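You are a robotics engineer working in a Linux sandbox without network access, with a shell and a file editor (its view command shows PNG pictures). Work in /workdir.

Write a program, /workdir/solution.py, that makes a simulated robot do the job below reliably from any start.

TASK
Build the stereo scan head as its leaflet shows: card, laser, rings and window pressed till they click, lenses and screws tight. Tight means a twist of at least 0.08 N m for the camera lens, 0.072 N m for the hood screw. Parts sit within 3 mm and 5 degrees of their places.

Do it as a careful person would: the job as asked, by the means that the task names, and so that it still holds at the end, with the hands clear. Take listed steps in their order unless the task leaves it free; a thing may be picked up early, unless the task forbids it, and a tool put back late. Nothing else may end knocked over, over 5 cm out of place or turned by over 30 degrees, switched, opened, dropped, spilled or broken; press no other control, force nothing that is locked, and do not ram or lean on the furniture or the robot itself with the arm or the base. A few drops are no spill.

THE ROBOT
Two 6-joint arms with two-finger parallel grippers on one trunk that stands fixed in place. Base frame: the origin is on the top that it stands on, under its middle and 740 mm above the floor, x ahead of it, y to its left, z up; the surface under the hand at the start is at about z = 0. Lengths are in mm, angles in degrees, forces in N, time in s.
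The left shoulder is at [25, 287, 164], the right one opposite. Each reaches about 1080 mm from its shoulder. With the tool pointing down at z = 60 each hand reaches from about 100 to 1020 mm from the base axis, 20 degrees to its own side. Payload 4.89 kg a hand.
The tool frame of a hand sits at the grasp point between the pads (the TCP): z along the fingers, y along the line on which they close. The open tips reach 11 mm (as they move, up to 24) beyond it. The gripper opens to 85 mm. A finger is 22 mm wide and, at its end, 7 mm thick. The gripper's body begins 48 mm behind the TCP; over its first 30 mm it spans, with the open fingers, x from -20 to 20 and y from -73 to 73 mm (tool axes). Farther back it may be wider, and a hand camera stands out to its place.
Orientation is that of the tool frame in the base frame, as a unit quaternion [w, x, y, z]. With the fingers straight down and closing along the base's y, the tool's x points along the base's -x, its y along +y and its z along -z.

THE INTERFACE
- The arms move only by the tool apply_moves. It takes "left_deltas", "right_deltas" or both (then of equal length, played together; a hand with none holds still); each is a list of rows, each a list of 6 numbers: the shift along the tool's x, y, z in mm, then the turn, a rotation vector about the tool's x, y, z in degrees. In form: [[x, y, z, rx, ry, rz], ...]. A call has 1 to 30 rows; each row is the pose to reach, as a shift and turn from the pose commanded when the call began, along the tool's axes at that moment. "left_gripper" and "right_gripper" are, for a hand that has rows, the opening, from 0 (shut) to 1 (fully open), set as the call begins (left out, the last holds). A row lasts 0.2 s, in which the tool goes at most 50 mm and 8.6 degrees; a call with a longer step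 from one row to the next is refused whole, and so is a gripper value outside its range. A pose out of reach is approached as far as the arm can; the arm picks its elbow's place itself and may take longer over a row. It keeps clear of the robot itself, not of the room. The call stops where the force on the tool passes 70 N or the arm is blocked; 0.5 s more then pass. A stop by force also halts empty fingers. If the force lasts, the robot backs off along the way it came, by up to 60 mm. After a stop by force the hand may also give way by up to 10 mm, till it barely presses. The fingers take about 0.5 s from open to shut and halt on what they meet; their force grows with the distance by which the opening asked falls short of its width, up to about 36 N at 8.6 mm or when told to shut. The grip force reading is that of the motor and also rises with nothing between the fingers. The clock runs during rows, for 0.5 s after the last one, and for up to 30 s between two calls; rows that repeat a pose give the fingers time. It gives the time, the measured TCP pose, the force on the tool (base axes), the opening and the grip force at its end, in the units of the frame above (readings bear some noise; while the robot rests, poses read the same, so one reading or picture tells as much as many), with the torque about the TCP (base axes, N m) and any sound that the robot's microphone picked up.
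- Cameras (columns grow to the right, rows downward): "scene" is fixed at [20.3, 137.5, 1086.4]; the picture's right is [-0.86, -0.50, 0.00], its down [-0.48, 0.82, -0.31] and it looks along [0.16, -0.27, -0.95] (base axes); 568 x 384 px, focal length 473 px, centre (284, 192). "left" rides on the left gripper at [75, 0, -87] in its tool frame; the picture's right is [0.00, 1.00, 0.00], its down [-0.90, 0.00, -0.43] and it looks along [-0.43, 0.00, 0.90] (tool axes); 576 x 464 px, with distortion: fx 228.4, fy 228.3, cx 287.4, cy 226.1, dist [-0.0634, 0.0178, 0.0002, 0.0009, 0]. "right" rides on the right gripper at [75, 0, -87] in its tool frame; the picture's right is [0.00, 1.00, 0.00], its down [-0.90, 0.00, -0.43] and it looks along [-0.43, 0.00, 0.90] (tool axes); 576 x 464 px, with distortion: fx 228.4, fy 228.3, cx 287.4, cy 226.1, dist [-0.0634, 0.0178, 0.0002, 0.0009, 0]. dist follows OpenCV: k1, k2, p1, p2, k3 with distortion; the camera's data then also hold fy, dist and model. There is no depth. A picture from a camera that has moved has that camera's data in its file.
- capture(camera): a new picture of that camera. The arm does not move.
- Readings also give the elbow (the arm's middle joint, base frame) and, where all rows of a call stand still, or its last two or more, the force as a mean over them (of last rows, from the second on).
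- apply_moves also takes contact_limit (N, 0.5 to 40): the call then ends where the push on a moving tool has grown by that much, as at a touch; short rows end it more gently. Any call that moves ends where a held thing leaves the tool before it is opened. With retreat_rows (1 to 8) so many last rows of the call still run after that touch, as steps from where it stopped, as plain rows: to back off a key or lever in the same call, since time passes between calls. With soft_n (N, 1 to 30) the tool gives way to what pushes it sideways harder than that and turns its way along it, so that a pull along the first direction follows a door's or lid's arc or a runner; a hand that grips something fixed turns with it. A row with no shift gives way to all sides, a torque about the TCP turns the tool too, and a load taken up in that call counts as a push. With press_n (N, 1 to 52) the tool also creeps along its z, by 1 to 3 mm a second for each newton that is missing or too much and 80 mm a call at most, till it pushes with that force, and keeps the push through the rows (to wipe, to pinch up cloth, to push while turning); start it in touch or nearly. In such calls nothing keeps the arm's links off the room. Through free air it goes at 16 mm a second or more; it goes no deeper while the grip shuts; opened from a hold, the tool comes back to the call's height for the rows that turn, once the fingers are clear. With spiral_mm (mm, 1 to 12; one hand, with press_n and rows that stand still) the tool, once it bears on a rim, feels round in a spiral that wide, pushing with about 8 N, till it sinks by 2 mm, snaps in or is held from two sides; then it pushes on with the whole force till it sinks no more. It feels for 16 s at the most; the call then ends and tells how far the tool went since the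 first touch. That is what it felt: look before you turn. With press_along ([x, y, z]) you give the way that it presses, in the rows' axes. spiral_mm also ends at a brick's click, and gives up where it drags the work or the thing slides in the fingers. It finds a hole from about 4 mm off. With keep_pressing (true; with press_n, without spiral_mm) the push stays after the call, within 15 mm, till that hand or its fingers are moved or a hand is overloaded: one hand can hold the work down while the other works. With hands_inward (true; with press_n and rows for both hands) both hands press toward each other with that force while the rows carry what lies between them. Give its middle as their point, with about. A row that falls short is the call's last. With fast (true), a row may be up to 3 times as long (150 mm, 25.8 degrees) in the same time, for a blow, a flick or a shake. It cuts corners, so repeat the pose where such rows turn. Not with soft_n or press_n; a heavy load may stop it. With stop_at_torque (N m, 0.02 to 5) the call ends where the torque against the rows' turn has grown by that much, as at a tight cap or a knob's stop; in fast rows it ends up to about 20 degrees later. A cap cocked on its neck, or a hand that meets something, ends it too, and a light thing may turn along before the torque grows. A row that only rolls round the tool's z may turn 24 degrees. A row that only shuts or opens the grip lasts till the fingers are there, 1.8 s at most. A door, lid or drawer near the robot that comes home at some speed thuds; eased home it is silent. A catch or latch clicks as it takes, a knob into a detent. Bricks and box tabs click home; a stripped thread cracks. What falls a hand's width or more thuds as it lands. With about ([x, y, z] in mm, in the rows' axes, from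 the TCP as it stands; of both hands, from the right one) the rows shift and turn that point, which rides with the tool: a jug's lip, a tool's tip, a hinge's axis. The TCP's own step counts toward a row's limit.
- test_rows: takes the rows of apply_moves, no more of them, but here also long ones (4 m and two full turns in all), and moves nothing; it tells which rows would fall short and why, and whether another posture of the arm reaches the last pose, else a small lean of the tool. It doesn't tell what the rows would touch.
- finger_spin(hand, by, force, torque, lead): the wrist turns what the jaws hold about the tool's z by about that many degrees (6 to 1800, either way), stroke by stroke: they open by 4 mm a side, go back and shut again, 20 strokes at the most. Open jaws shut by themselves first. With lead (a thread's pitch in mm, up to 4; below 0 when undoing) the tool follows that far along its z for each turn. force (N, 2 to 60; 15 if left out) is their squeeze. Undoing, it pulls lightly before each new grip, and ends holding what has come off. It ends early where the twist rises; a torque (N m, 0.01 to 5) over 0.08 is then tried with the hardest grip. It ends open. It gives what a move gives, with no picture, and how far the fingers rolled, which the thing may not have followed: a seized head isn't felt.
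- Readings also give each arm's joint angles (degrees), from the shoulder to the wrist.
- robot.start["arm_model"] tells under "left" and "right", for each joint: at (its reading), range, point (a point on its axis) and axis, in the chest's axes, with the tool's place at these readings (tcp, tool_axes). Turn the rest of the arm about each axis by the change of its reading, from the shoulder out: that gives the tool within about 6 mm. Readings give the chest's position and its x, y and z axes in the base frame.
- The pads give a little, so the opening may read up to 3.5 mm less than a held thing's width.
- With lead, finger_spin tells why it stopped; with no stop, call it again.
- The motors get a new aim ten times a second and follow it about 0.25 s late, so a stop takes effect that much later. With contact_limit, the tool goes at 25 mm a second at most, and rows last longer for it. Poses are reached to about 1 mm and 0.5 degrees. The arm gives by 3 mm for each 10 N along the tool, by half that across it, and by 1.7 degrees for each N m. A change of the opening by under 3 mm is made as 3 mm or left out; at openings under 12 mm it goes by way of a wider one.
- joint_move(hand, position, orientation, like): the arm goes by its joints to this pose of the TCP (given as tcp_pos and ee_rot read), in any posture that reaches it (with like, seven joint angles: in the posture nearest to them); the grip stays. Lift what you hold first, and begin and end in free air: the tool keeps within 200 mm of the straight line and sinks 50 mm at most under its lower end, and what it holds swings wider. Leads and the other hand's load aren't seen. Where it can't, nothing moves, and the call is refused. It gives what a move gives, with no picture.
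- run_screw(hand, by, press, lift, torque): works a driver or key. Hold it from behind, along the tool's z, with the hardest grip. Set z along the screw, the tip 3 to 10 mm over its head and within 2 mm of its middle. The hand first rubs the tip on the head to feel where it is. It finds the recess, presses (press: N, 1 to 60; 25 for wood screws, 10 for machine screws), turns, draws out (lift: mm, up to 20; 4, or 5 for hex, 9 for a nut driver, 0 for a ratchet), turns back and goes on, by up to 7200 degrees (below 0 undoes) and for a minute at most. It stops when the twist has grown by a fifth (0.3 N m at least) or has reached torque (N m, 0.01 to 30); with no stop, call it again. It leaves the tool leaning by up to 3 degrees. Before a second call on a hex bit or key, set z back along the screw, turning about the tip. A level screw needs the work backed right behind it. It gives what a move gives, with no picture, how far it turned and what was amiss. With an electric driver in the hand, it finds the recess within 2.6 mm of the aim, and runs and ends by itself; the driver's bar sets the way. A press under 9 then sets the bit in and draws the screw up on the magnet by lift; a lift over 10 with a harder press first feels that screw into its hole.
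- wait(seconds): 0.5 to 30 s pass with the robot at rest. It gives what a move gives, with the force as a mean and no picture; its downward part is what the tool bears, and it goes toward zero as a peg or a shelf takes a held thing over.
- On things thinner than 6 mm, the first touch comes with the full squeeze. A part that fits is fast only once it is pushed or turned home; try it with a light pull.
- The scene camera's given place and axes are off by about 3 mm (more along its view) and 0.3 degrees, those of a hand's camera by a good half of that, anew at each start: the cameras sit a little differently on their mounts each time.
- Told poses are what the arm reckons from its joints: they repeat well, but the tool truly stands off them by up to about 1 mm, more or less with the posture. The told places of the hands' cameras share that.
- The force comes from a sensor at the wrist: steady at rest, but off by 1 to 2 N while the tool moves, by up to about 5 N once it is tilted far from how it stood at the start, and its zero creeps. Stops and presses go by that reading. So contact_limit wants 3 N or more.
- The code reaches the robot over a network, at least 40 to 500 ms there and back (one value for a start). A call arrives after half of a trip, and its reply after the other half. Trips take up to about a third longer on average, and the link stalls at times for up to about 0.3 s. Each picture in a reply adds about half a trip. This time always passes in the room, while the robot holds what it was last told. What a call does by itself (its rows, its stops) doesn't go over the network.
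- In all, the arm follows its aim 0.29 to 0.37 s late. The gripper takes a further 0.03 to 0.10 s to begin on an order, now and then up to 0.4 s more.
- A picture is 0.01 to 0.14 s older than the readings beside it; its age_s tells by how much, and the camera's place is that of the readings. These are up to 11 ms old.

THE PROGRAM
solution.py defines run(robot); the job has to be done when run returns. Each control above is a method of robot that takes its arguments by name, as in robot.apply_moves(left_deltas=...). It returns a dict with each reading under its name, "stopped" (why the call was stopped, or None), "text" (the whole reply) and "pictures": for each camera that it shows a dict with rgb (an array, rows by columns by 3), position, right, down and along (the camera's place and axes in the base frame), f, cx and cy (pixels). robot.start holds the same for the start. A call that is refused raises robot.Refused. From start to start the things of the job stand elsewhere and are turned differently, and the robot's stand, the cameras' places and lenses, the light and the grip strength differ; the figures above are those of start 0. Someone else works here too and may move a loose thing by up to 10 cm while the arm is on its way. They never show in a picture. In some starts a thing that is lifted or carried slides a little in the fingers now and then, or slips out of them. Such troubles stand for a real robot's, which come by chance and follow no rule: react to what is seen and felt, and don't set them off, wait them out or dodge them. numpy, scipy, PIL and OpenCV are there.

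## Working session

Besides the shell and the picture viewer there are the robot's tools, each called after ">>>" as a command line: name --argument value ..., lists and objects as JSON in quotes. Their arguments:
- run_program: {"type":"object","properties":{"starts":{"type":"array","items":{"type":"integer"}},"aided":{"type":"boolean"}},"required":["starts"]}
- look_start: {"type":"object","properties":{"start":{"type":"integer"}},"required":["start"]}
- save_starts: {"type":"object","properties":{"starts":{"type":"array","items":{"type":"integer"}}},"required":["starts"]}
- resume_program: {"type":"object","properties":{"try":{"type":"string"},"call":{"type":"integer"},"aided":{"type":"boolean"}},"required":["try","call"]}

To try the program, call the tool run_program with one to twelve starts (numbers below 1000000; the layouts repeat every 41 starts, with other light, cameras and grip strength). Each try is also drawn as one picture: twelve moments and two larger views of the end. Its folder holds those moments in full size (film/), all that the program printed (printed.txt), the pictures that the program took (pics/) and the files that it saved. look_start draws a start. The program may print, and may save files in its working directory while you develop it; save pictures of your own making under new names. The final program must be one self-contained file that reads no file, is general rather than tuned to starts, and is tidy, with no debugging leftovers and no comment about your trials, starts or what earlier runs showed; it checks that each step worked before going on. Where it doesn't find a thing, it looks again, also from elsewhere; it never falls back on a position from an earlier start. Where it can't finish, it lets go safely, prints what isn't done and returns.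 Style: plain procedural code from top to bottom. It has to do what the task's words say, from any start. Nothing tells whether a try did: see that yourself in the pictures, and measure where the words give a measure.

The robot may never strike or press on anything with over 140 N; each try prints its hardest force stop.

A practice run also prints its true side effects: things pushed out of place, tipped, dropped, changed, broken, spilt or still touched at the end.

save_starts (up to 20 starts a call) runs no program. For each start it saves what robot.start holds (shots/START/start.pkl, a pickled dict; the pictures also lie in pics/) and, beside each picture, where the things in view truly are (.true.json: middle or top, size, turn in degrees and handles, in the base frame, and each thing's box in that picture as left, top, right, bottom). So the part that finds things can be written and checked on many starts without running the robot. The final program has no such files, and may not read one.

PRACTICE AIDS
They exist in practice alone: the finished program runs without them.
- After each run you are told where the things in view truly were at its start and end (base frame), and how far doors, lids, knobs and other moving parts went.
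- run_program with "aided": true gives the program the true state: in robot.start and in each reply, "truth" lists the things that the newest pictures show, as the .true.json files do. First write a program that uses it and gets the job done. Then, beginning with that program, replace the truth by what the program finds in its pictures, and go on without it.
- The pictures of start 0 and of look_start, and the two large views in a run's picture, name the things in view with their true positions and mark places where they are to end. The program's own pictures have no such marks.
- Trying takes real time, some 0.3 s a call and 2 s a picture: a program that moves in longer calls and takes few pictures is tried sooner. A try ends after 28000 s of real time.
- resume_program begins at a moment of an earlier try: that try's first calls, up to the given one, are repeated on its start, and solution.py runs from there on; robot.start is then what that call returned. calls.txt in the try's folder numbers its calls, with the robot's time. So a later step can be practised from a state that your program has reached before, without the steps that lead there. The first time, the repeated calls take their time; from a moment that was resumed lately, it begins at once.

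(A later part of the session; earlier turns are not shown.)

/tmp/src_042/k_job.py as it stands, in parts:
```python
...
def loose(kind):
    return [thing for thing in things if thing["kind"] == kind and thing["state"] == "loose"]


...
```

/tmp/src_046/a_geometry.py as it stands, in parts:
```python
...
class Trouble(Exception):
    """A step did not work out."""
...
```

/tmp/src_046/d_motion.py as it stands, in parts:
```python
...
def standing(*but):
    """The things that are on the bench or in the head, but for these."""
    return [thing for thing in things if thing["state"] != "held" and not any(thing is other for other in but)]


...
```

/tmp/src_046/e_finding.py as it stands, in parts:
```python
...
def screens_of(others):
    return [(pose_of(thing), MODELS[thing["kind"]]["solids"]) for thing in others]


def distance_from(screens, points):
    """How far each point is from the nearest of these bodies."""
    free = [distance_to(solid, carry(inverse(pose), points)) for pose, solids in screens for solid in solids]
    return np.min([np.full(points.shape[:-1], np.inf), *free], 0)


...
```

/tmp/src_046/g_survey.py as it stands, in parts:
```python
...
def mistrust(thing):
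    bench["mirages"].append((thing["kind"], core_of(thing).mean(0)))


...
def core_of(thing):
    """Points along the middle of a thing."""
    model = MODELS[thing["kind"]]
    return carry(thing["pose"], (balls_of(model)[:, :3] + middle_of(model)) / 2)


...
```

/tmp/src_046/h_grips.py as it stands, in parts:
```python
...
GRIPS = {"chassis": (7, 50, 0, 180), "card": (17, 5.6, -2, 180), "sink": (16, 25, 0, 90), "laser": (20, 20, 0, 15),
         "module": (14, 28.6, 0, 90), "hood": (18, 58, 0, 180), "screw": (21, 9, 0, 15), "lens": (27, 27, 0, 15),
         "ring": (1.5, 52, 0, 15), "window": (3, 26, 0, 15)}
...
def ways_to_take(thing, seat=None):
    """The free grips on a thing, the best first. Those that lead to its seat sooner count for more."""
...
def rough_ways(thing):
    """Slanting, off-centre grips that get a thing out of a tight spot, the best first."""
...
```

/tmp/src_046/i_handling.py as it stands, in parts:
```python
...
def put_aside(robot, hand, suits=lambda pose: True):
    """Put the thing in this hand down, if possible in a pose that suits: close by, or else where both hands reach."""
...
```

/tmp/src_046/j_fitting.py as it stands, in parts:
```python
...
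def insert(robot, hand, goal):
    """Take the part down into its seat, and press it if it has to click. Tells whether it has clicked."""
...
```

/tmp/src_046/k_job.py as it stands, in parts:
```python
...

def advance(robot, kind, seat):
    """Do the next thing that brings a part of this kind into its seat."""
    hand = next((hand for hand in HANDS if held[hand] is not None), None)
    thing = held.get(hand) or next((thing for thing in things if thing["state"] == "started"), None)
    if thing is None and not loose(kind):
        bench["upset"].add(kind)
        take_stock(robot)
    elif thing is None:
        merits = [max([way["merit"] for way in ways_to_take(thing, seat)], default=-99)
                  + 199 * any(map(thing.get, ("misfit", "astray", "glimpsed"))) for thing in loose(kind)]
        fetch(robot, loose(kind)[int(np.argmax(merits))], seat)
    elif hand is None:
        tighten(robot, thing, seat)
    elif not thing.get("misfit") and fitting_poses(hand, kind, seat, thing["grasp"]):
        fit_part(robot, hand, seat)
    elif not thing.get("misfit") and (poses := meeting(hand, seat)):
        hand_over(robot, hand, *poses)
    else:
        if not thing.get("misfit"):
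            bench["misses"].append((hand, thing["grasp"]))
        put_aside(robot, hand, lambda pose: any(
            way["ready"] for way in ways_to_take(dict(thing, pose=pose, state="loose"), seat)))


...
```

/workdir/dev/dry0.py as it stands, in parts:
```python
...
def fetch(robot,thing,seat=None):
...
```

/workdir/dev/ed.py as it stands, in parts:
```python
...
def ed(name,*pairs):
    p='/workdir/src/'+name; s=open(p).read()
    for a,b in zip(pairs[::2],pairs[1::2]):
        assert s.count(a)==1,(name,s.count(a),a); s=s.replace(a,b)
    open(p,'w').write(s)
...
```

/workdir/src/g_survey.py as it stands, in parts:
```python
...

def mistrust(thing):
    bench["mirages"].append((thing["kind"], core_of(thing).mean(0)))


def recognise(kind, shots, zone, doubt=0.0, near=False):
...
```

```bash
cd /workdir; sed -n '/===== 3 laser/,/===== 4/p' runs/046_start91/log.txt | cut -c1-250 | head -28; sed -n '/===== 8 screw/,/===== 9/p' runs/046_start40/log.txt | cut -c1-230 | head -34; grep "found" runs/046_start91/log.txt | head -20| cut -c1-120
```

```text
===== 3 laser 139
  > way laser left 32.8 False 36 0.0
#140 268.4 apply_moves {'left_deltas': 1, 'left_gripper': 0.4235294117647059} l:[244.8, -4.0, 113.4] F[0.7, -0.8, -0.1] w35.9 left_mean force: [0.71, -0.73, -0.3] | right_mean force: [0.57, -0.07, -0.58] 
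#141 273.7 apply_moves {'right_deltas': 22} r:[17.9, -579.3, 727.1] F[0.4, 0.2, -0.5] w9.6  
#142 277.6 apply_moves {'left_deltas': 15} l:[200.4, -191.1, 79.0] F[0.2, -0.4, -0.1] w35.9  
#143 snap left by approach
  > close laser [0.85 0.32 0.86 0.32 0.2  0.17] 0.83 [ 0.    1.02 -0.26  0.26  0.   -0.  ]
#144 279.5 apply_moves {'left_deltas': 1} l:[202.1, -190.7, 70.5] F[0.1, -0.3, 0.4] w35.9  
#145 281.1 apply_moves {'left_deltas': 5, 'contact_limit': 5} l:[202.3, -191.2, 59.4] F[0.3, -0.8, 1.1] w35.9 stopped in row 3 (left hand): the force on the tool changed by as much as was asked; the commanded pose now lies on the row's line, as far a
  > short 31.06 [ -0.01  -0.16 -31.06   0.32   0.    -0.04]
#146 282.2 apply_moves {'left_deltas': 1, 'left_gripper': 0.4235294117647059} l:[202.2, -191.1, 59.4] F[0.4, -0.7, 0.7] w35.9 left_mean force: [0.34, -0.89, 0.74] | right_mean force: [0.37, 0.06, -0.5] 
#147 283.4 apply_moves {'left_deltas': 2} l:[202.0, -190.8, 78.4] F[0.1, -0.4, 0.2] w35.9  
  > TROUBLE the left hand missed the laser
  > way laser right 29.1 False 36 0.0
#148 285.3 apply_moves {'right_deltas': 1, 'right_gripper': 0.4235294117647059} r:[18.2, -579.2, 727.1] F[0.6, 0.1, -0.5] w36.4 left_mean force: [0.31, -0.41, 0.08] | right_mean force: [0.36, 0.04, -0.51] 
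#149 291.4 apply_moves {'left_deltas': 26} l:[436.1, 483.2, 466.6] F[0.3, -0.5, -0.3] w35.9  
#150 298.3 apply_moves {'right_deltas': 30} r:[278.2, -213.5, 125.8] F[0.0, 0.4, -0.1] w36.4  
#151 299.7 apply_moves {'right_deltas': 3} r:[202.2, -191.3, 79.3] F[0.7, -0.2, -0.3] w36.4  
#152 snap right by approach
  > close laser [0.83 0.32 0.84 0.32 0.19] 0.81 [ 0.   -1.11  0.07 -0.58  0.    0.  ]
#153 301.5 apply_moves {'right_deltas': 1} r:[201.2, -191.8, 70.4] F[0.3, 0.2, -0.4] w36.4  
#154 303.1 apply_moves {'right_deltas': 5, 'contact_limit': 5} r:[201.9, -191.0, 59.8] F[0.8, 0.6, 1.1] w36.4 stopped in row 3 (right hand): the force on the tool changed by as much as was asked; the commanded pose now lies on the row's line, as far 
  > short 31.46 [  0.26   0.52 -31.46  -0.     0.16  -0.27]
#155 304.2 apply_moves {'right_deltas': 1, 'right_gripper': 0.4235294117647059} r:[201.3, -192.1, 60.1] F[0.1, 0.5, 0.5] w36.4 left_mean force: [0.44, -0.54, -0.2] | right_mean force: [0.55, 0.46, 0.82] 
#156 305.5 apply_moves {'right_deltas': 2} r:[200.4, -191.5, 78.4] F[0.0, -0.1, -0.9] w36.4  
  > TROUBLE the right hand missed the laser
  > way laser left 18.95 False 36 0.0
#157 307.1 apply_moves {'left_deltas': 1, 'left_gripper': 0.4235294117647059} l:[436.1, 483.6, 466.3] F[0.3, -0.5, -0.1] w35.9 left_mean force: [0.44, -0.57, -0.1] | right_mean force: [0.25, -0.22, -0.8] 
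===== 8 screw 403
  > way screw left 12.15 False 20 20.0
#404 802.6 apply_moves {'left_deltas': 1, 'left_gripper': 0.23529411764705882} l:[399.2, 52.6, 160.8] F[-0.7, -0.3, 0.5] w20.2 left_mean force: [-0.54, -0.26, 0.37] | right_mean force: [0.2, -0.95, -0.14] 
#405 809.4 apply_moves {'right_deltas': 30} r:[18.2, -578.3, 727.0] F[-0.1, -1.1, 0.3] w0.0  
#406 812.8 apply_moves {'left_deltas': 13} l:[251.7, -271.7, 74.2] F[0.2, -0.1, 0.2] w20.2  
#407 snap left by approach
  > close screw [0.51 0.54 0.55 0.38 0.31 0.17 0.15 0.12 0.11 0.08] 0.51 [ 0.3  -1.98  2.77 -1.21  0.    0.13]
#408 814.5 apply_moves {'left_deltas': 1} l:[248.1, -275.3, 67.2] F[0.5, 0.0, 0.4] w20.2  
#409 816.8 apply_moves {'left_deltas': 5, 'contact_limit': 5} l:[244.6, -287.7, 34.7] F[0.2, 0.0, 0.3] w20.2  
#410 819.1 apply_moves {'left_deltas': 9, 'contact_limit': 3} l:[244.1, -289.7, 26.2] F[0.0, -0.2, 1.0] w20.2 stopped in row 9 (left hand): the force on the tool changed by as much as was asked; the commanded pose now lies on the 
  > short -0.47 [ 0.11 -0.2   0.46  0.11  0.11  0.17]
#411 820.7 apply_moves {'left_deltas': 1, 'left_gripper': 0.0} l:[244.2, -289.8, 27.5] F[-0.3, 0.0, 2.4] w3.6 left_mean force: [-0.13, 0.21, 2.04] | right_mean force: [-0.11, -0.85, 0.13] 
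  > rose 1.3
#412 821.8 apply_moves {'left_deltas': 1, 'left_gripper': 0.12941176470588237} l:[244.0, -289.6, 26.4] F[0.4, 0.2, 0.3] w10.8 left_mean force: [0.17, 0.22, 0.89] | right_mean force: [-0.14, -0.83, 0.13] 
#413 822.8 apply_moves {'left_deltas': 1} l:[244.0, -289.6, 26.3] F[-0.1, -0.1, 2.7] w10.8  
#414 828.5 apply_moves {'left_deltas': 1, 'left_gripper': 0.0} l:[244.2, -289.8, 26.9] F[0.5, 0.1, 3.8] w4.0 left_mean force: [0.16, 0.27, 3.99] | right_mean force: [-0.08, -0.79, 0.11] 
  > rose 0.7
#415 829.7 apply_moves {'left_deltas': 1, 'left_gripper': 0.12941176470588237} l:[244.2, -289.6, 26.4] F[0.0, 0.7, 1.7] w10.8 left_mean force: [0.0, 0.49, 2.28] | right_mean force: [-0.04, -0.78, 0.13] 
#416 830.6 apply_moves {'left_deltas': 1} l:[244.2, -289.6, 26.4] F[-0.1, 0.5, 1.5] w10.8  
#417 836.4 apply_moves {'left_deltas': 1, 'left_gripper': 0.0} l:[244.5, -289.8, 27.1] F[0.4, 0.0, 3.9] w4.0 left_mean force: [0.28, 0.07, 3.65] | right_mean force: [-0.06, -0.74, 0.06] 
  > rose 0.9
#418 837.3 apply_moves {'left_deltas': 1, 'left_gripper': 0.12941176470588237} l:[244.5, -289.6, 26.4] F[0.0, 0.5, 3.8] w10.8 left_mean force: [0.18, 0.46, 3.61] | right_mean force: [-0.12, -0.71, 0.07] 
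#419 838.3 apply_moves {'left_deltas': 1} l:[244.5, -289.6, 26.4] F[0.0, 0.5, 3.7] w10.8  
#420 839.5 apply_moves {'left_deltas': 1, 'left_gripper': 0.23529411764705882} l:[244.1, -289.8, 26.3] F[0.9, -1.6, 2.6] w19.4 left_mean force: [0.92, -0.52, 2.88] | right_mean force: [-0.1, -0.74, 0.05] 
#421 841.2 apply_moves {'left_deltas': 5} l:[248.6, -273.7, 72.8] F[0.1, -0.1, -0.4] w20.2  
  > TROUBLE the left hand missed the screw
  > way screw right 8.52 False 20 20.0
#422 842.8 apply_moves {'right_deltas': 1, 'right_gripper': 0.23529411764705882} r:[18.3, -578.3, 726.8] F[0.1, -0.6, -0.2] w20.2 left_mean force: [0.07, -0.16, -0.44] | right_mean force: [-0.1, -0.8, 0.02] 
#423 849.4 apply_moves {'left_deltas': 29} l:[435.1, 482.1, 467.9] F[0.4, 0.3, 0.1] w20.2  
#424 856.2 apply_moves {'right_deltas': 30} r:[260.8, -277.1, 82.2] F[-0.3, -1.1, -1.1] w20.2  
#425 857.1 apply_moves {'right_deltas': 1} r:[249.6, -273.0, 73.7] F[0.2, -1.3, -1.0] w20.2  
#426 snap right by approach
  > close screw [0.64 0.51 0.74 0.73 0.63 0.49 0.43 0.16 0.11 0.11] 0.85 [-0.09  1.46 -0.85  0.81  0.   -0.09]
#427 858.8 apply_moves {'right_deltas': 1} r:[250.7, -274.8, 66.4] F[-0.4, -0.9, -1.2] w20.2  
  > found chassis 0.93 [251.64 -26.07   0.  ] [0. 0. 1.] False [0. 0.]
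  > found hood 0.9 [126.78 -50.55   0.  ] [0. 0. 1.] False [0. 0.]
  > found holder 0.87 [ 337.71 -306.22    0.  ] [0. 0. 1.] False [0. 0.]
  > found driver 0.82 [ 429.55 -112.98    3.69] [-0.1   0.99  0.07] False [0. 0.]
  > found card 0.46 [ 362.18 -308.71    4.  ] [0. 0. 1.] False [0. 0.]
  > found module 0.84 [105.27 131.15   0.  ] [0. 0. 1.] False [0. 0.]
  > found module 0.82 [485.15 275.53   0.  ] [0. 0. 1.] False [0. 0.]
  > found laser 0.86 [ 201.34 -187.49   10.  ] [ 0.03 -1.    0.  ] False [0. 0.]
  > found window 0.79 [  99.66 -319.78    0.  ] [0. 0. 1.] False [0. 0.]
  > found ring 0.77 [395.68 148.28   0.  ] [0. 0. 1.] False [0. 0.]
  > found ring 0.76 [131.97 272.18   0.  ] [0. 0. 1.] False [0. 0.]
  > found lens 0.95 [216.43 158.62  12.  ] [0.98 0.19 0.05] False [0. 0.]
  > found lens 0.82 [327.11  11.14  12.  ] [0.79 0.6  0.05] False [0. 0.]
  > found sink 0.83 [ 404.29 -156.66    0.  ] [0. 0. 1.] False [0. 0.]
  > found screw 0.82 [ 200.54 -300.45    1.98] [-0.25  0.96  0.11] False [0. 0.]
  > found screw 0.82 [  19.32 -168.24    1.98] [0.82 0.56 0.11] False [0. 0.]
  > found hood 0.96 [ 131.77 -147.62    0.  ] [0. 0. 1.] False [0. 0.]
  > found screw 0.84 [ 183.1  -230.02    1.98] [-0.03  0.99  0.11] False [0. 0.]
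  > found screw 0.76 [ 183.39 -229.58    1.98] [-0.01  0.99  0.11] True [0. 0.]
```

```bash
cd /workdir; python3 - <<'E'
import sys; sys.path.insert(0,'dev')
from ed import *
ed('k_job.py','''def advance(robot, kind, seat):
''','''def make_room(robot, thing):
    """Pick up the nearest loose part that may keep the hands from this one, so that it gets put aside."""
    apart = [(distance_from(screens_of([other]), core_of(thing)).min(), other) for other in standing(thing)
             if other["state"] == "loose" and other["kind"] in GRIPS and "holder" not in other]
    for distance, other in sorted(apart, key=lambda pair: pair[0]):
        if distance < 70 and (ways_to_take(other) or rough_ways(other)):
            fetch(robot, other)
            other["misfit"] = other["state"] == "held"
            return
    raise Trouble(f"there is no room to take the {thing['kind']}")


def advance(robot, kind, seat):
''',
'''        fetch(robot, loose(kind)[int(np.argmax(merits))], seat)
''','''        thing = loose(kind)[int(np.argmax(merits))]
        if max(merits) > -99 or rough_ways(thing):
            fetch(robot, thing, seat)
        else:
            make_room(robot, thing)
    elif thing["kind"] != kind:
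        put_aside(robot, hand, lambda pose: np.linalg.norm((pose - thing["ground"])[:2, 3]) > 100)
''')
E
sed -n '/^def advance/,/^def do_step/p' src/k_job.py; cat /tmp/fz0.txt /tmp/fz1.txt | wc -l; cat /tmp/fz0.txt /tmp/fz1.txt | grep -v "ok .*troubles 0"; OMP_NUM_THREADS=1 python3 dev/fuzz.py 28 29; sed -n '/== screw/,/== lens/p' /tmp/fuzz_28.txt | head -30
```

```text
def advance(robot, kind, seat):
    """Do the next thing that brings a part of this kind into its seat."""
    hand = next((hand for hand in HANDS if held[hand] is not None), None)
    thing = held.get(hand) or next((thing for thing in things if thing["state"] == "started"), None)
    if thing is None and not loose(kind):
        bench["upset"].add(kind)
        take_stock(robot)
    elif thing is None:
        merits = [max([way["merit"] for way in ways_to_take(thing, seat)], default=-99)
                  + 199 * any(map(thing.get, ("misfit", "astray", "glimpsed"))) for thing in loose(kind)]
        thing = loose(kind)[int(np.argmax(merits))]
        if max(merits) > -99 or rough_ways(thing):
            fetch(robot, thing, seat)
        else:
            make_room(robot, thing)
    elif thing["kind"] != kind:
        put_aside(robot, hand, lambda pose: np.linalg.norm((pose - thing["ground"])[:2, 3]) > 100)
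    elif hand is None:
        tighten(robot, thing, seat)
    elif not thing.get("misfit") and fitting_poses(hand, kind, seat, thing["grasp"]):
        fit_part(robot, hand, seat)
    elif not thing.get("misfit") and (poses := meeting(hand, seat)):
        hand_over(robot, hand, *poses)
    else:
        if not thing.get("misfit"):
            bench["misses"].append((hand, thing["grasp"]))
        put_aside(robot, hand, lambda pose: any(
            way["ready"] for way in ways_to_take(dict(thing, pose=pose, state="loose"), seat)))


def do_step(robot, kind, seat):
118
10 045_start32 ok takes 16 rough 1 troubles 1 cpu 74
22 045_start32 ok takes 15 rough 1 troubles 1 cpu 54
28 045_start30 FAILED screw takes 7 rough 0 troubles 27 cpu 74
28 045_start30 ok takes 15 rough 1 troubles 0 cpu 23
== screw [True, True]
    take screw [ 218.8 -262.4] left 32.7 False 4 0.0
    hand over at [336.1 -23.9 132.2]
    fit right
    turning [np.float64(35.0), np.float64(35.0)]
== screw [True, True]
    take lens [  99.5 -259. ] left 1.8 False 41.0 0.0
    lay [ 201.5 -284.4] 158.8 158.8
    take screw [  58.6 -271.7] left 7.3 rough 4 17.3
    lay [ 226.9 -207.3] -33.6 -33.6
    take screw [ 226.9 -207.3] left 33.8 False 4 0.0
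    hand over at [336.1 -23.9 132.2]
    fit right
    turning [np.float64(35.0), np.float64(30.0)]
== lens [True, True]
```

```bash
cd /workdir; python3 - <<'E'
import sys; sys.path.insert(0,'dev')
from ed import *
ed('k_job.py','''            other["misfit"] = other["state"] == "held"
            return
''','''            return
    mistrust(thing)
    thing["glimpsed"] = True
''')
E
cat src/e_finding.py
```

```text
# ---------------------------------------------------------------- finding things by shape and colour

COLOURS = "red copper yellow blue green dark hole grey slate steel metal light open".split()


def ramp(value, low, high):
    return np.clip((value - low) / (high - low), 0, 1)


def colours_of(shot):
    """How well each pixel fits each of COLOURS (0 to 1)."""
    if "colours" not in shot:
        red, green, blue, coolness = cv2.split(shot["layers"][:LOWEST_ROW] / FULL["int16"])
        light, top = (red + green + blue) / 3, np.maximum(np.maximum(red, green), blue) + 0.08
        warm, sallow, cool = (red - green) / top, (green - blue) / top, (blue - red) / top
        hues = [ramp(warm, 0.25, 0.4) * ramp(sallow, 0.18, 0.08), ramp(warm, 0.14, 0.24) * ramp(sallow, 0.06, 0.15),
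                ramp(sallow, 0.2, 0.35) * ramp(warm, 0.32, 0.2) * ramp(cool, -0.15, -0.3), ramp(cool, 0.33, 0.48),
                ramp(warm, -0.12, -0.27) * ramp(sallow, 0.02, 0.13)]
        plain = 1 - np.maximum.reduce(hues)
        around = cv2.blur(cv2.morphologyEx(cv2.blur(coolness, (3, 3)), cv2.MORPH_OPEN, np.ones((21, 21))), (9, 9))
        washed_out = 1 + 0.5 * ramp(light, 0.6, 0.85)
        steel = ramp(washed_out * (coolness - np.maximum(around, -0.04)), 0.025, 0.09) * ramp(light, 0.15, 0.3)
        tones = [ramp(light, 0.45, 0.3) * plain, ramp(light, 0.65, 0.4),
                 ramp(light, 0.1, 0.2) * ramp(light, 0.9, 0.78) * ramp(cool, -0.01, 0.06) * plain,
                 ramp(coolness, 0.05, 0.11) * ramp(light, 0.2, 0.3) * plain,
                 steel * plain, ramp(light, 0.25, 0.45) * plain, ramp(light, 0.55, 0.72) * plain,
                 ramp(light, 0.25, 0.45) * np.maximum(ramp(cool, 0.08, 0.03), ramp(light, 0.8, 0.9)) * (1 - hues[1])]
        shot["colours"] = [np.uint8(255 * fit + 0.5) for fit in hues + tones]
    return shot["colours"]


def swatches(model):
    """Points on and round a thing that tell it in a picture: place, normal, colour and group.

    The groups below zero form a halo just outside the body, where the bench should show.
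    """
    if "swatches" not in model:
        solids = model["solids"]
        low = np.min([solid["middle"] - solid["half"] for solid in solids], 0) - 6
        high = np.max([solid["middle"] + solid["half"] for solid in solids], 0) + 6
        cloud = np.random.default_rng(0).uniform(low, high, (60000, 3))

        def depth(points):
            return np.min([distance_to(solid, points) for solid in solids], 0)

        cloud = cloud[np.abs(depth(cloud) - 3) < 3]
        normals = unit(np.stack([depth(cloud + 0.01 * axis) - depth(cloud) for axis in np.eye(3)], 1))
        skin = cloud - depth(cloud)[:, None] * normals
        group = np.argmin([distance_to(solid, cloud) for solid in solids], 0)
        names = np.array([str(solid["colour"]) for solid in solids], "U8")[group]
        names[(np.abs(normals[:, 2]) > 0.01) & (np.abs(normals[:, 2]) < 0.99)] = "None"
        for index, mark in enumerate(model.get("marks", ())):
            inside = distance_to(dict(mark, half=mark["half"] + (0, 0, 99)), skin)
            level = np.abs(skin[:, 2] - mark["middle"][2] - mark["half"][2]) < 0.5
            level &= normals[:, 2] * np.sign(mark["half"][2]) > 0.9
            names[level & (inside < 1)] = "None"
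            well = level & (inside < -0.4 * mark["half"][:2].min())
            names[well], group[well] = mark["colour"], len(solids) + index
        rows = []
        for index in np.unique(group):
            mine = np.flatnonzero((group == index) & np.isin(names, COLOURS))[:60 if index < len(solids) else 12]
            rows.append(np.c_[skin[mine] - 0.8 * normals[mine], normals[mine],
                              [COLOURS.index(name) for name in names[mine]], [index] * len(mine)])
        if model["body"]:
            sides = np.c_[normals, -normals].argmax(1)
            for side in range(6):
                mine = np.flatnonzero((sides == side) & (depth(skin + 3.5 * normals) > 3))[:24]
                rows.append(np.c_[skin[mine] + 3.5 * normals[mine], normals[mine],
                                  [COLOURS.index(model["body"])] * len(mine), [-1 - side] * len(mine)])
        model["swatches"] = np.vstack(rows)
    return model["swatches"]


def likeness(model, poses, shots, strictness=2.0, screens=(), amid=False):
    """How well the pictures show the thing in each of these poses (0 to 1).

    The higher the strictness, the more a single patch of the wrong colour counts. Amid other things, no bench
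    need show round it; close to the screens, where shadows are deep, its halo does not count at all.
    """
    marks, poses = swatches(model), np.asarray(poses)
    colour, group = marks[:, 6].astype(int), marks[:, 7].astype(int)
    members, halo = (group[:, None] == np.unique(group)).astype(float), group < 0
    points = marks[:, :3] @ np.swapaxes(poses[:, :3, :3], 1, 2) + poses[:, None, :3, 3]
    normals = marks[:, 3:6] @ np.swapaxes(poses[:, :3, :3], 1, 2)
    found, seen, apart = 0.0, 0.0, ramp(distance_from(screens, points), 15, 40)
    for shot in shots:
        facing = (unit(camera(shot)[:3, 3] - points) * normals).sum(-1)
        pixels = project(shot, points)
        weight = np.where(halo, ramp(np.abs(facing), 0.45, 0.25), ramp(facing, 0.15, 0.6))
        weight *= sample(unhidden(shot), pixels) * (halo | (points[..., 2] > model.get("shaded below", -np.inf)))
        if screens:
            weight *= np.where(halo, apart, in_view(shot, points.reshape(-1, 3), screens).reshape(weight.shape))
        fits = np.empty(weight.shape)
        for index in np.unique(colour):
            fits[:, colour == index] = sample(colours_of(shot)[index], pixels[:, colour == index])
        if halo.any():
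            bare = np.maximum(sample(colours_of(shot)[COLOURS.index("open")], pixels[:, halo]), amid)
            fits[:, halo] = (1 - fits[:, halo]) * (1 - model.get("on bare bench", 0.5) * (1 - bare))
        found += (weight * fits) @ members
        seen += weight @ members
    say = np.minimum(seen / (3 * len(shots)), 1)
    badness = (say * (0.1 + 0.9 * found / (seen + 1e-6)) ** -strictness).sum(1) / (say.sum(1) + 1e-6)
    return ramp(say.sum(1), 0.5, model.get("patches", 2)) / (badness + 1e-6) ** (1 / strictness)


def best_shots(shots, point, count=4, aslant=0.0):
    """The pictures of one hand that show this point nearest, from about that far (mm) off its plumb line."""
    merit = []
    if not shots:
        return []
    for shot in shots:
        way = camera(shot)[:3, 3] - point
        seen = sample(unhidden(shot), project(shot, np.array([[point]])))[0, 0]
        merit.append(seen / np.hypot(1.5 * (np.hypot(*way[:2]) - aslant), way[2]))
    hand = shots[int(np.argmax(merit))]["hand"]
    ranked = [i for i in np.argsort(merit)[::-1] if merit[i] > 0.62 * max(merit) > 0]
    return [shots[i] for i in ranked if shots[i]["hand"] == hand][:count]


def from_above(shots, layer, height, zone, step, others):
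    """A grid over the zone (x0, x1, y0, y1) at this height, and a layer of the pictures on it, less the others."""
    grid = np.mgrid[zone[0]:zone[1]:step, zone[2]:zone[3]:step, height:height + 0.5][..., 0].transpose(1, 2, 0)
    found, seen = 0.0, 1e-4
    for shot in shots:
        pixels = project(shot, grid)
        weight = sample(unhidden(shot), pixels) * unit(camera(shot)[:3, 3] - grid)[..., 2] ** 6
        found, seen = found + weight * sample(layer(shot), pixels), seen + weight
    plan_view = np.float32(found / seen)
    plain = float(np.median(plan_view))
    for other in others:
        balls = balls_of(MODELS[other["kind"]])
        for (x, y, _), size in zip(carry(other["pose"], balls[:, :3]) - grid[0, 0], balls[:, 3]):
            cv2.circle(plan_view, (round(y / step), round(x / step)), round((size + 2) / step), plain, -1)
    return grid, plan_view


def blobs(shots, colour, height, radius, zone, others):
    """Middles of the blobs of that colour and size in the zone, beside the others; the clearest first."""
    step, index = 1.5 if radius < 8 else 2.0, COLOURS.index(colour)
    grid, plan_view = from_above(shots, lambda shot: colours_of(shot)[index], height, zone, step, others)
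    inner, outer = (cv2.GaussianBlur(plan_view, (0, 0), share * radius / step) for share in (0.7, 1.5))
    contrast = inner - outer
    peaks = (contrast == cv2.dilate(contrast, np.ones((int(2 * radius / step) + 1,) * 2))) & (contrast > 0.04)
    return grid[peaks][np.argsort(-contrast[peaks])]


def at_rest(places, rest):
    """Poses of a thing that lies in this way at these places (x, y, yaw)."""
    cosine, sine = np.cos(np.radians(places[:, 2])), np.sin(np.radians(places[:, 2]))
    ground = np.tile(np.eye(4), (len(places), 1, 1))
    ground[:, 0, 0], ground[:, 0, 1], ground[:, 1, 0], ground[:, 1, 1] = cosine, -sine, sine, cosine
    ground[:, :2, 3] = places[:, :2]
    return ground @ rest


def climb(model, rest, place, shots, steps, turning):
    """The pose near place (x, y, yaw) in which the thing is most like its pictures."""
    swing = np.degrees(1 / max(np.abs(swatches(model)[:, :3] - middle_of(model)).max(), 10))
    moves = np.array(list(itertools.product((0, -1, 1), (0, -1, 1), (0, -swing, swing) if turning else (0,))))
    for step in steps:
        for _ in range(5):
            scores = likeness(model, at_rest(place + step * moves, rest), shots, 0.3)
            place = place + step * moves[scores.argmax()]
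            if scores.argmax() == 0:
                break
    return at_rest(place[None], rest)[0], scores.max()


def judge(model, pose, shots, screens=(), reaches=(6, 4, 2.5, 2), tipping=0, amid=False):
    """Refine a thing's pose by its edges, and score how well it fits (0 to 1). With tipping it may rise and tilt."""
    centre = carry(pose, middle_of(model))
    turning = model.get("period") != 0 or abs(pose[2, 2]) < 0.99
    slack = (3, 3, 3 * tipping, 6 * tipping, 6 * tipping, 6 * turning)
    refined, share, _ = fit(model, pose, shots, slack, shift(*centre), reaches, screens)
    alike = likeness(model, [refined], shots, screens=screens, amid=amid)[0]
    weight = model.get("by edges", 0.5)
    return {"pose": refined, "alike": alike, "share": share, "score": alike ** (1 - weight) * share ** weight}


def seeds(model, shots, zone, others, rise=0):
    """Spots, apart from the others, where the thing's key colour shows, and its heading if that is plain."""
    colour, height, radius, *span = model["key"]
    spots = blobs(shots, colour, height + rise, radius, zone, others)
    spots = [spot for spot in spots if not covered(spot[None], others)][:20]
    if not span:
        return [(spot, None) for spot in spots]
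    return [((a + b) / 2, heading(a - b)) for a, b in itertools.permutations(spots, 2)
            if abs(np.linalg.norm(a - b) - span[0]) < 12]


def sightings(kind, shots, zone, rests, others=()):
    """Where the pictures seem to show a thing of this kind, apart from the others; the best first."""
    model, found = MODELS[kind], []
    _, _, radius, *span = model["key"]
    spread = np.linspace(-1, 1, 3 if span or radius < 30 else 7) * max(radius / 2.5, 3)
    for (spot, bearing), rest in itertools.product(seeds(model, shots, zone, others), rests):
        views = best_shots(shots, spot, *model.get("views", (3,)))
        if not views:
            continue
        period = model.get("period", 360) if abs(rest[2, 2]) > 0.9 else 360
        yaws = [bearing] if span else np.arange(0, max(period, 1), 18 if radius < 30 else 10)
        places = np.array(list(itertools.product(spot[0] + spread, spot[1] + spread, yaws)))
        scores = likeness(model, at_rest(places, rest), views, 0.3).reshape(-1, len(yaws))
        by_yaw = scores.max(0)
        peaks = np.flatnonzero((by_yaw >= np.maximum(np.roll(by_yaw, 1), np.roll(by_yaw, -1))) & (by_yaw > 0.3))
        for index in peaks[np.argsort(-by_yaw[peaks])][:4]:
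            start = places[scores[:, index].argmax() * len(yaws) + index]
            pose, alike = climb(model, rest, start, views, (3.0, 1.0), period > 0)
            if alike > 0.5:
                sighting = judge(model, pose, views, screens_of(others))
                if 0.4 < sighting["score"] < 0.7:
                    again = judge(model, sighting["pose"], views, screens_of(others), (8, 5, 3, 2))
                    sighting = max(sighting, again, key=lambda result: result["score"])
                sighting["score"] *= 0.9 if len(shots) > len(views) == 1 else 1.0
                found.append(dict(sighting, kind=kind, state="loose"))
    return sorted(found, key=lambda sighting: -sighting["score"])


def bands(shots, tint, height, width, zone, others):
    """The clearest bands of that tint and width and of the hood's length, at this height: x, y and heading."""
    grid, plan_view = from_above(shots, lambda shot: np.int16(shot["layers"] @ tint), height, zone, 2.0, others)
    plan_view, size, found = cv2.GaussianBlur(plan_view, (0, 0), 0.8), int(np.hypot(*plan_view.shape)), []
    for yaw in np.arange(0, 180, 1.5):
        onto = shift(*np.array(plan_view.shape) / 2) @ turn(z=yaw) @ shift(-size / 2, -size / 2)
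        turned = cv2.warpAffine(plan_view.T, onto[:2, [0, 1, 3]], (size, size),
                                flags=cv2.INTER_LINEAR | cv2.WARP_INVERSE_MAP)
        rise = cv2.blur(np.clip(np.roll(turned, -1, 0) - np.roll(turned, 1, 0), -0.06, 0.06), (117, 1))
        band = np.minimum(np.roll(rise, width // 4, 0), -np.roll(rise, -(width // 4), 0))
        row, column = np.unravel_index(band.argmax(), band.shape)
        found.append((band.max(), *grid[0, 0, :2] + 2 * carry(onto, (column, row, 0))[:2], yaw))
    found = np.array(found)
    peaks = found[found[:, 0] == ndimage.maximum_filter1d(found[:, 0], 7, mode="wrap")]
    return peaks[np.argsort(-peaks[:, 0])[:3], 1:]


def fallen_hoods(shots, zone, others):
    """Sightings of the hood on its side, where it shows as a light band, or on its roof, as a shaded one."""
    model, found = MODELS["hood"], []
    sides, roof = model["rests"][1:3], model["rests"][3:]
    looks = [((0.3, 0.3, 0.3, 1.5), 58, 44, sides), (DARKER, 49, 52, roof), (DARKER, 58, 52, roof)]
    for tint, height, width, rests in looks:
        for (x, y, yaw), along in itertools.product(bands(shots, tint, height, width, zone, others), (0, -9, 9)):
            views = best_shots(shots, np.array([x, y, height]), 6)
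            for rest, flip in itertools.product(rests, (0, 180)) if views else ():
                pose = shift(x, y) @ turn(z=yaw + flip) @ shift(along) @ rest
                sighting = judge(model, pose, views, screens_of(others), (8, 5, 3, 2))
                found.append(dict(sighting, kind="hood", state="loose"))
                if rests is roof:
                    found.append(stray_at("hood", shift(z=height - 49) @ pose, views, others, (10, 8, 5, 3, 2)))
    return found


def shaken(model, poses, reach, swing):
    """Each pose shifted (mm) and turned (degrees) at random by about so much, and kept above the bench."""
    middle, balls, result = middle_of(model), balls_of(model), poses.copy()
    turns = Rotation.from_rotvec(chance.normal(size=(len(poses), 3)) * swing, degrees=True)
    result[:, :3, :3] = poses[:, :3, :3] @ turns.as_matrix()
    result[:, :3, 3] += (poses - result)[:, :3, :3] @ middle + chance.normal(size=(len(poses), 3)) * reach
    result[:, 2, 3] = np.maximum(result[:, 2, 3], (balls[:, 3] - result[:, 2, :3] @ balls[:, :3].T).max(1))
    return result


def tumble(model, start, shots, swing):
    """The few poses near start, turned by about swing (about its axes), in which a thing is most like its pictures."""
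    middle = middle_of(model)
    way = np.mean([camera(shot)[:3, 3] for shot in shots], 0) - carry(start, middle)
    poses = np.tile(start, (1500 if np.min(swing) else 400, 1, 1))
    poses[:, :3, 3] += np.outer(chance.uniform(-25, 25, len(poses)) / way[2], way)
    poses, leaders = shaken(model, poses, model["key"][2] / 4, swing), []
    axes = [2] if model.get("period") == 0 else [0, 2]
    for pose in poses[np.argsort(-likeness(model, poses, shots, 0.3, amid=True))[:150]]:
        if all((pose * other)[:3, axes].sum(0).min() < 0.9 or np.abs(pose - other)[:3, 3].max() > 10
               for other in leaders):
            leaders.append(pose)
    leaders, lever = leaders[:8 if np.min(swing) else 3], np.abs(swatches(model)[:, :3] - middle).max(0)
    pace = np.degrees(1 / np.hypot(np.roll(lever, 1), np.roll(lever, 2))) * (np.array(swing) > 0)
    for reach in (4, 3, 3, 2, 2, 1.5, 1, 1):
        broods = shaken(model, np.repeat(leaders, 40, 0), reach * np.array([0.7, 0.7, 1.2]), reach * pace)
        broods[::40] = leaders
        scores = likeness(model, broods, shots, 0.3, amid=True).reshape(-1, 40)
        leaders = broods[scores.argmax(1) + 40 * np.arange(len(scores))]
    return leaders[scores.max(1) > max(0.55, 0.85 * scores.max())]


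def play_under(thing, others):
    """How far a thing is from touching the bench or one of the others; below zero where it would be in them."""
    balls = balls_of(MODELS[thing["kind"]])
    points = carry(thing["pose"], balls[:, :3])
    return (np.minimum(points[:, 2], distance_from(screens_of(others), points)) - balls[:, 3]).min()


def stray_at(kind, pose, shots, others, reaches=(6, 4, 2.5, 2)):
    """The sighting of a thing near this pose, where it may be raised and tilted if something can bear it."""
    model, screens = MODELS[kind], screens_of(others)
    sighting = dict(judge(model, pose, shots, screens, reaches, tipping=1, amid=True), kind=kind, state="loose")
    tilt, rise = off_rest(sighting)
    if tilt < (3 if kind == "hood" else 6) and rise < 5:
        sighting.update(judge(model, settled(kind, sighting["pose"]), shots, screens, amid=True))
    else:
        sighting["score"] *= 0.9 + 0.05 * ramp(tilt, 10, 4)
    gap = play_under(sighting, others)
    return dict(sighting, score=sighting["score"] * ramp(gap, -9, -3) * ramp(gap, 50, 3), stray=True)


def strays(kind, shots, zone, others):
    """Sightings of a thing in any attitude: it may be leaning on the others or lying on top of them."""
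    model, found = MODELS[kind], []
    alike = [other for other in others if MODELS[other["kind"]]["key"][0] == model["key"][0]]
    spots = []
    for rise, masked in ((5, others), (15, alike), (40, alike)):
        spots += [(spot, bearing) for spot, bearing in seeds(model, shots, zone, masked, rise)[:4]
                  if bearing is not None or all(np.linalg.norm((spot - tried) * (1, 1, 0.3)) > 6 for tried, _ in spots)]
    for spot, bearing in spots:
        views = best_shots(shots, spot)
        attitudes = [(rest, 180 * (np.abs(rest[2, :3]) > 0.9)) for rest in model["rests"] if bearing is None]
        attitudes.append((turn(z=bearing or 0), 180 if bearing is None else (25, 7, 3)))
        for attitude, swing in attitudes if len(views) > 1 else ():
            poses = tumble(model, frame(spot, attitude[:3, :3]) @ shift(*-middle_of(model)), views, swing)
            found += [stray_at(kind, pose, views, others) for pose in poses]
    return sorted(found, key=lambda sighting: -sighting["score"])


def screens_of(others):
    return [(pose_of(thing), MODELS[thing["kind"]]["solids"]) for thing in others]


def distance_from(screens, points):
    """How far each point is from the nearest of these bodies."""
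    free = [distance_to(solid, carry(inverse(pose), points)) for pose, solids in screens for solid in solids]
    return np.min([np.full(points.shape[:-1], np.inf), *free], 0)


def covered(points, others):
    """Whether one of the points lies within the outline of one of these things, seen from above."""
    column = np.vstack([points * (1, 1, 0) + height * UP for height in (4, 9, 15, 25)])
    return distance_from(screens_of(others), column).min() < 2.5


def mottling(kind, pose, shots):
    """By how much the pictures vary more than a plain face would, where the thing should be patterned."""
    (lines, plain), total = PATTERNS[kind], 0.0
    for shot, (line, normal) in itertools.product(shots, lines):
        points = carry(pose, line)
        facing = unit(camera(shot)[:3, 3] - points.mean(0)) @ pose[:3, :3] @ normal
        tones = sample(shot["layers"], project(shot, points[None]))[0, :, :3].mean(1)
        variation = np.abs(np.diff(tones)).mean() / (tones.mean() + 0.05)
        total += ramp(facing, 0.25, 0.6) * in_view(shot, points).all() * (variation - plain)
    return total


def twins_of(kind, pose):
    """The poses that give a thing the same outline: as it is, spun, flipped, and both."""
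    middle = middle_of(MODELS[kind])
    return [pose @ shift(*middle) @ turn(x=flip) @ turn(z=spin * (kind == "sink")) @ shift(*-middle)
            for flip in (0, 180) for spin in (0, 90)]


def locate(thing, pose, shots):
    """Note a thing's new pose. Of twin poses it gets the one that these and the earlier pictures bear out."""
    kind, last = thing["kind"], thing["pose"]
    if kind in (*PATTERNS, "window"):
        pose = max(twins_of(kind, pose),
                   key=lambda twin: abs(twin[:3, 0] @ last[:3, 0]) + 2 * twin[:3, 2] @ last[:3, 2])
        signs = [mottling(kind, twin, shots) if kind in PATTERNS
                 else len(shots) * judge(MODELS[kind], twin, shots)["share"] for twin in twins_of(kind, pose)]
        signs = np.array(signs) + 0.7 * thing.get("signs", 0) * (np.linalg.norm((pose - last)[:3, 3]) < 8)
        pose, thing["signs"] = twins_of(kind, pose)[signs.argmax()], signs[np.arange(4) ^ signs.argmax()]
    thing["pose"] = pose
```

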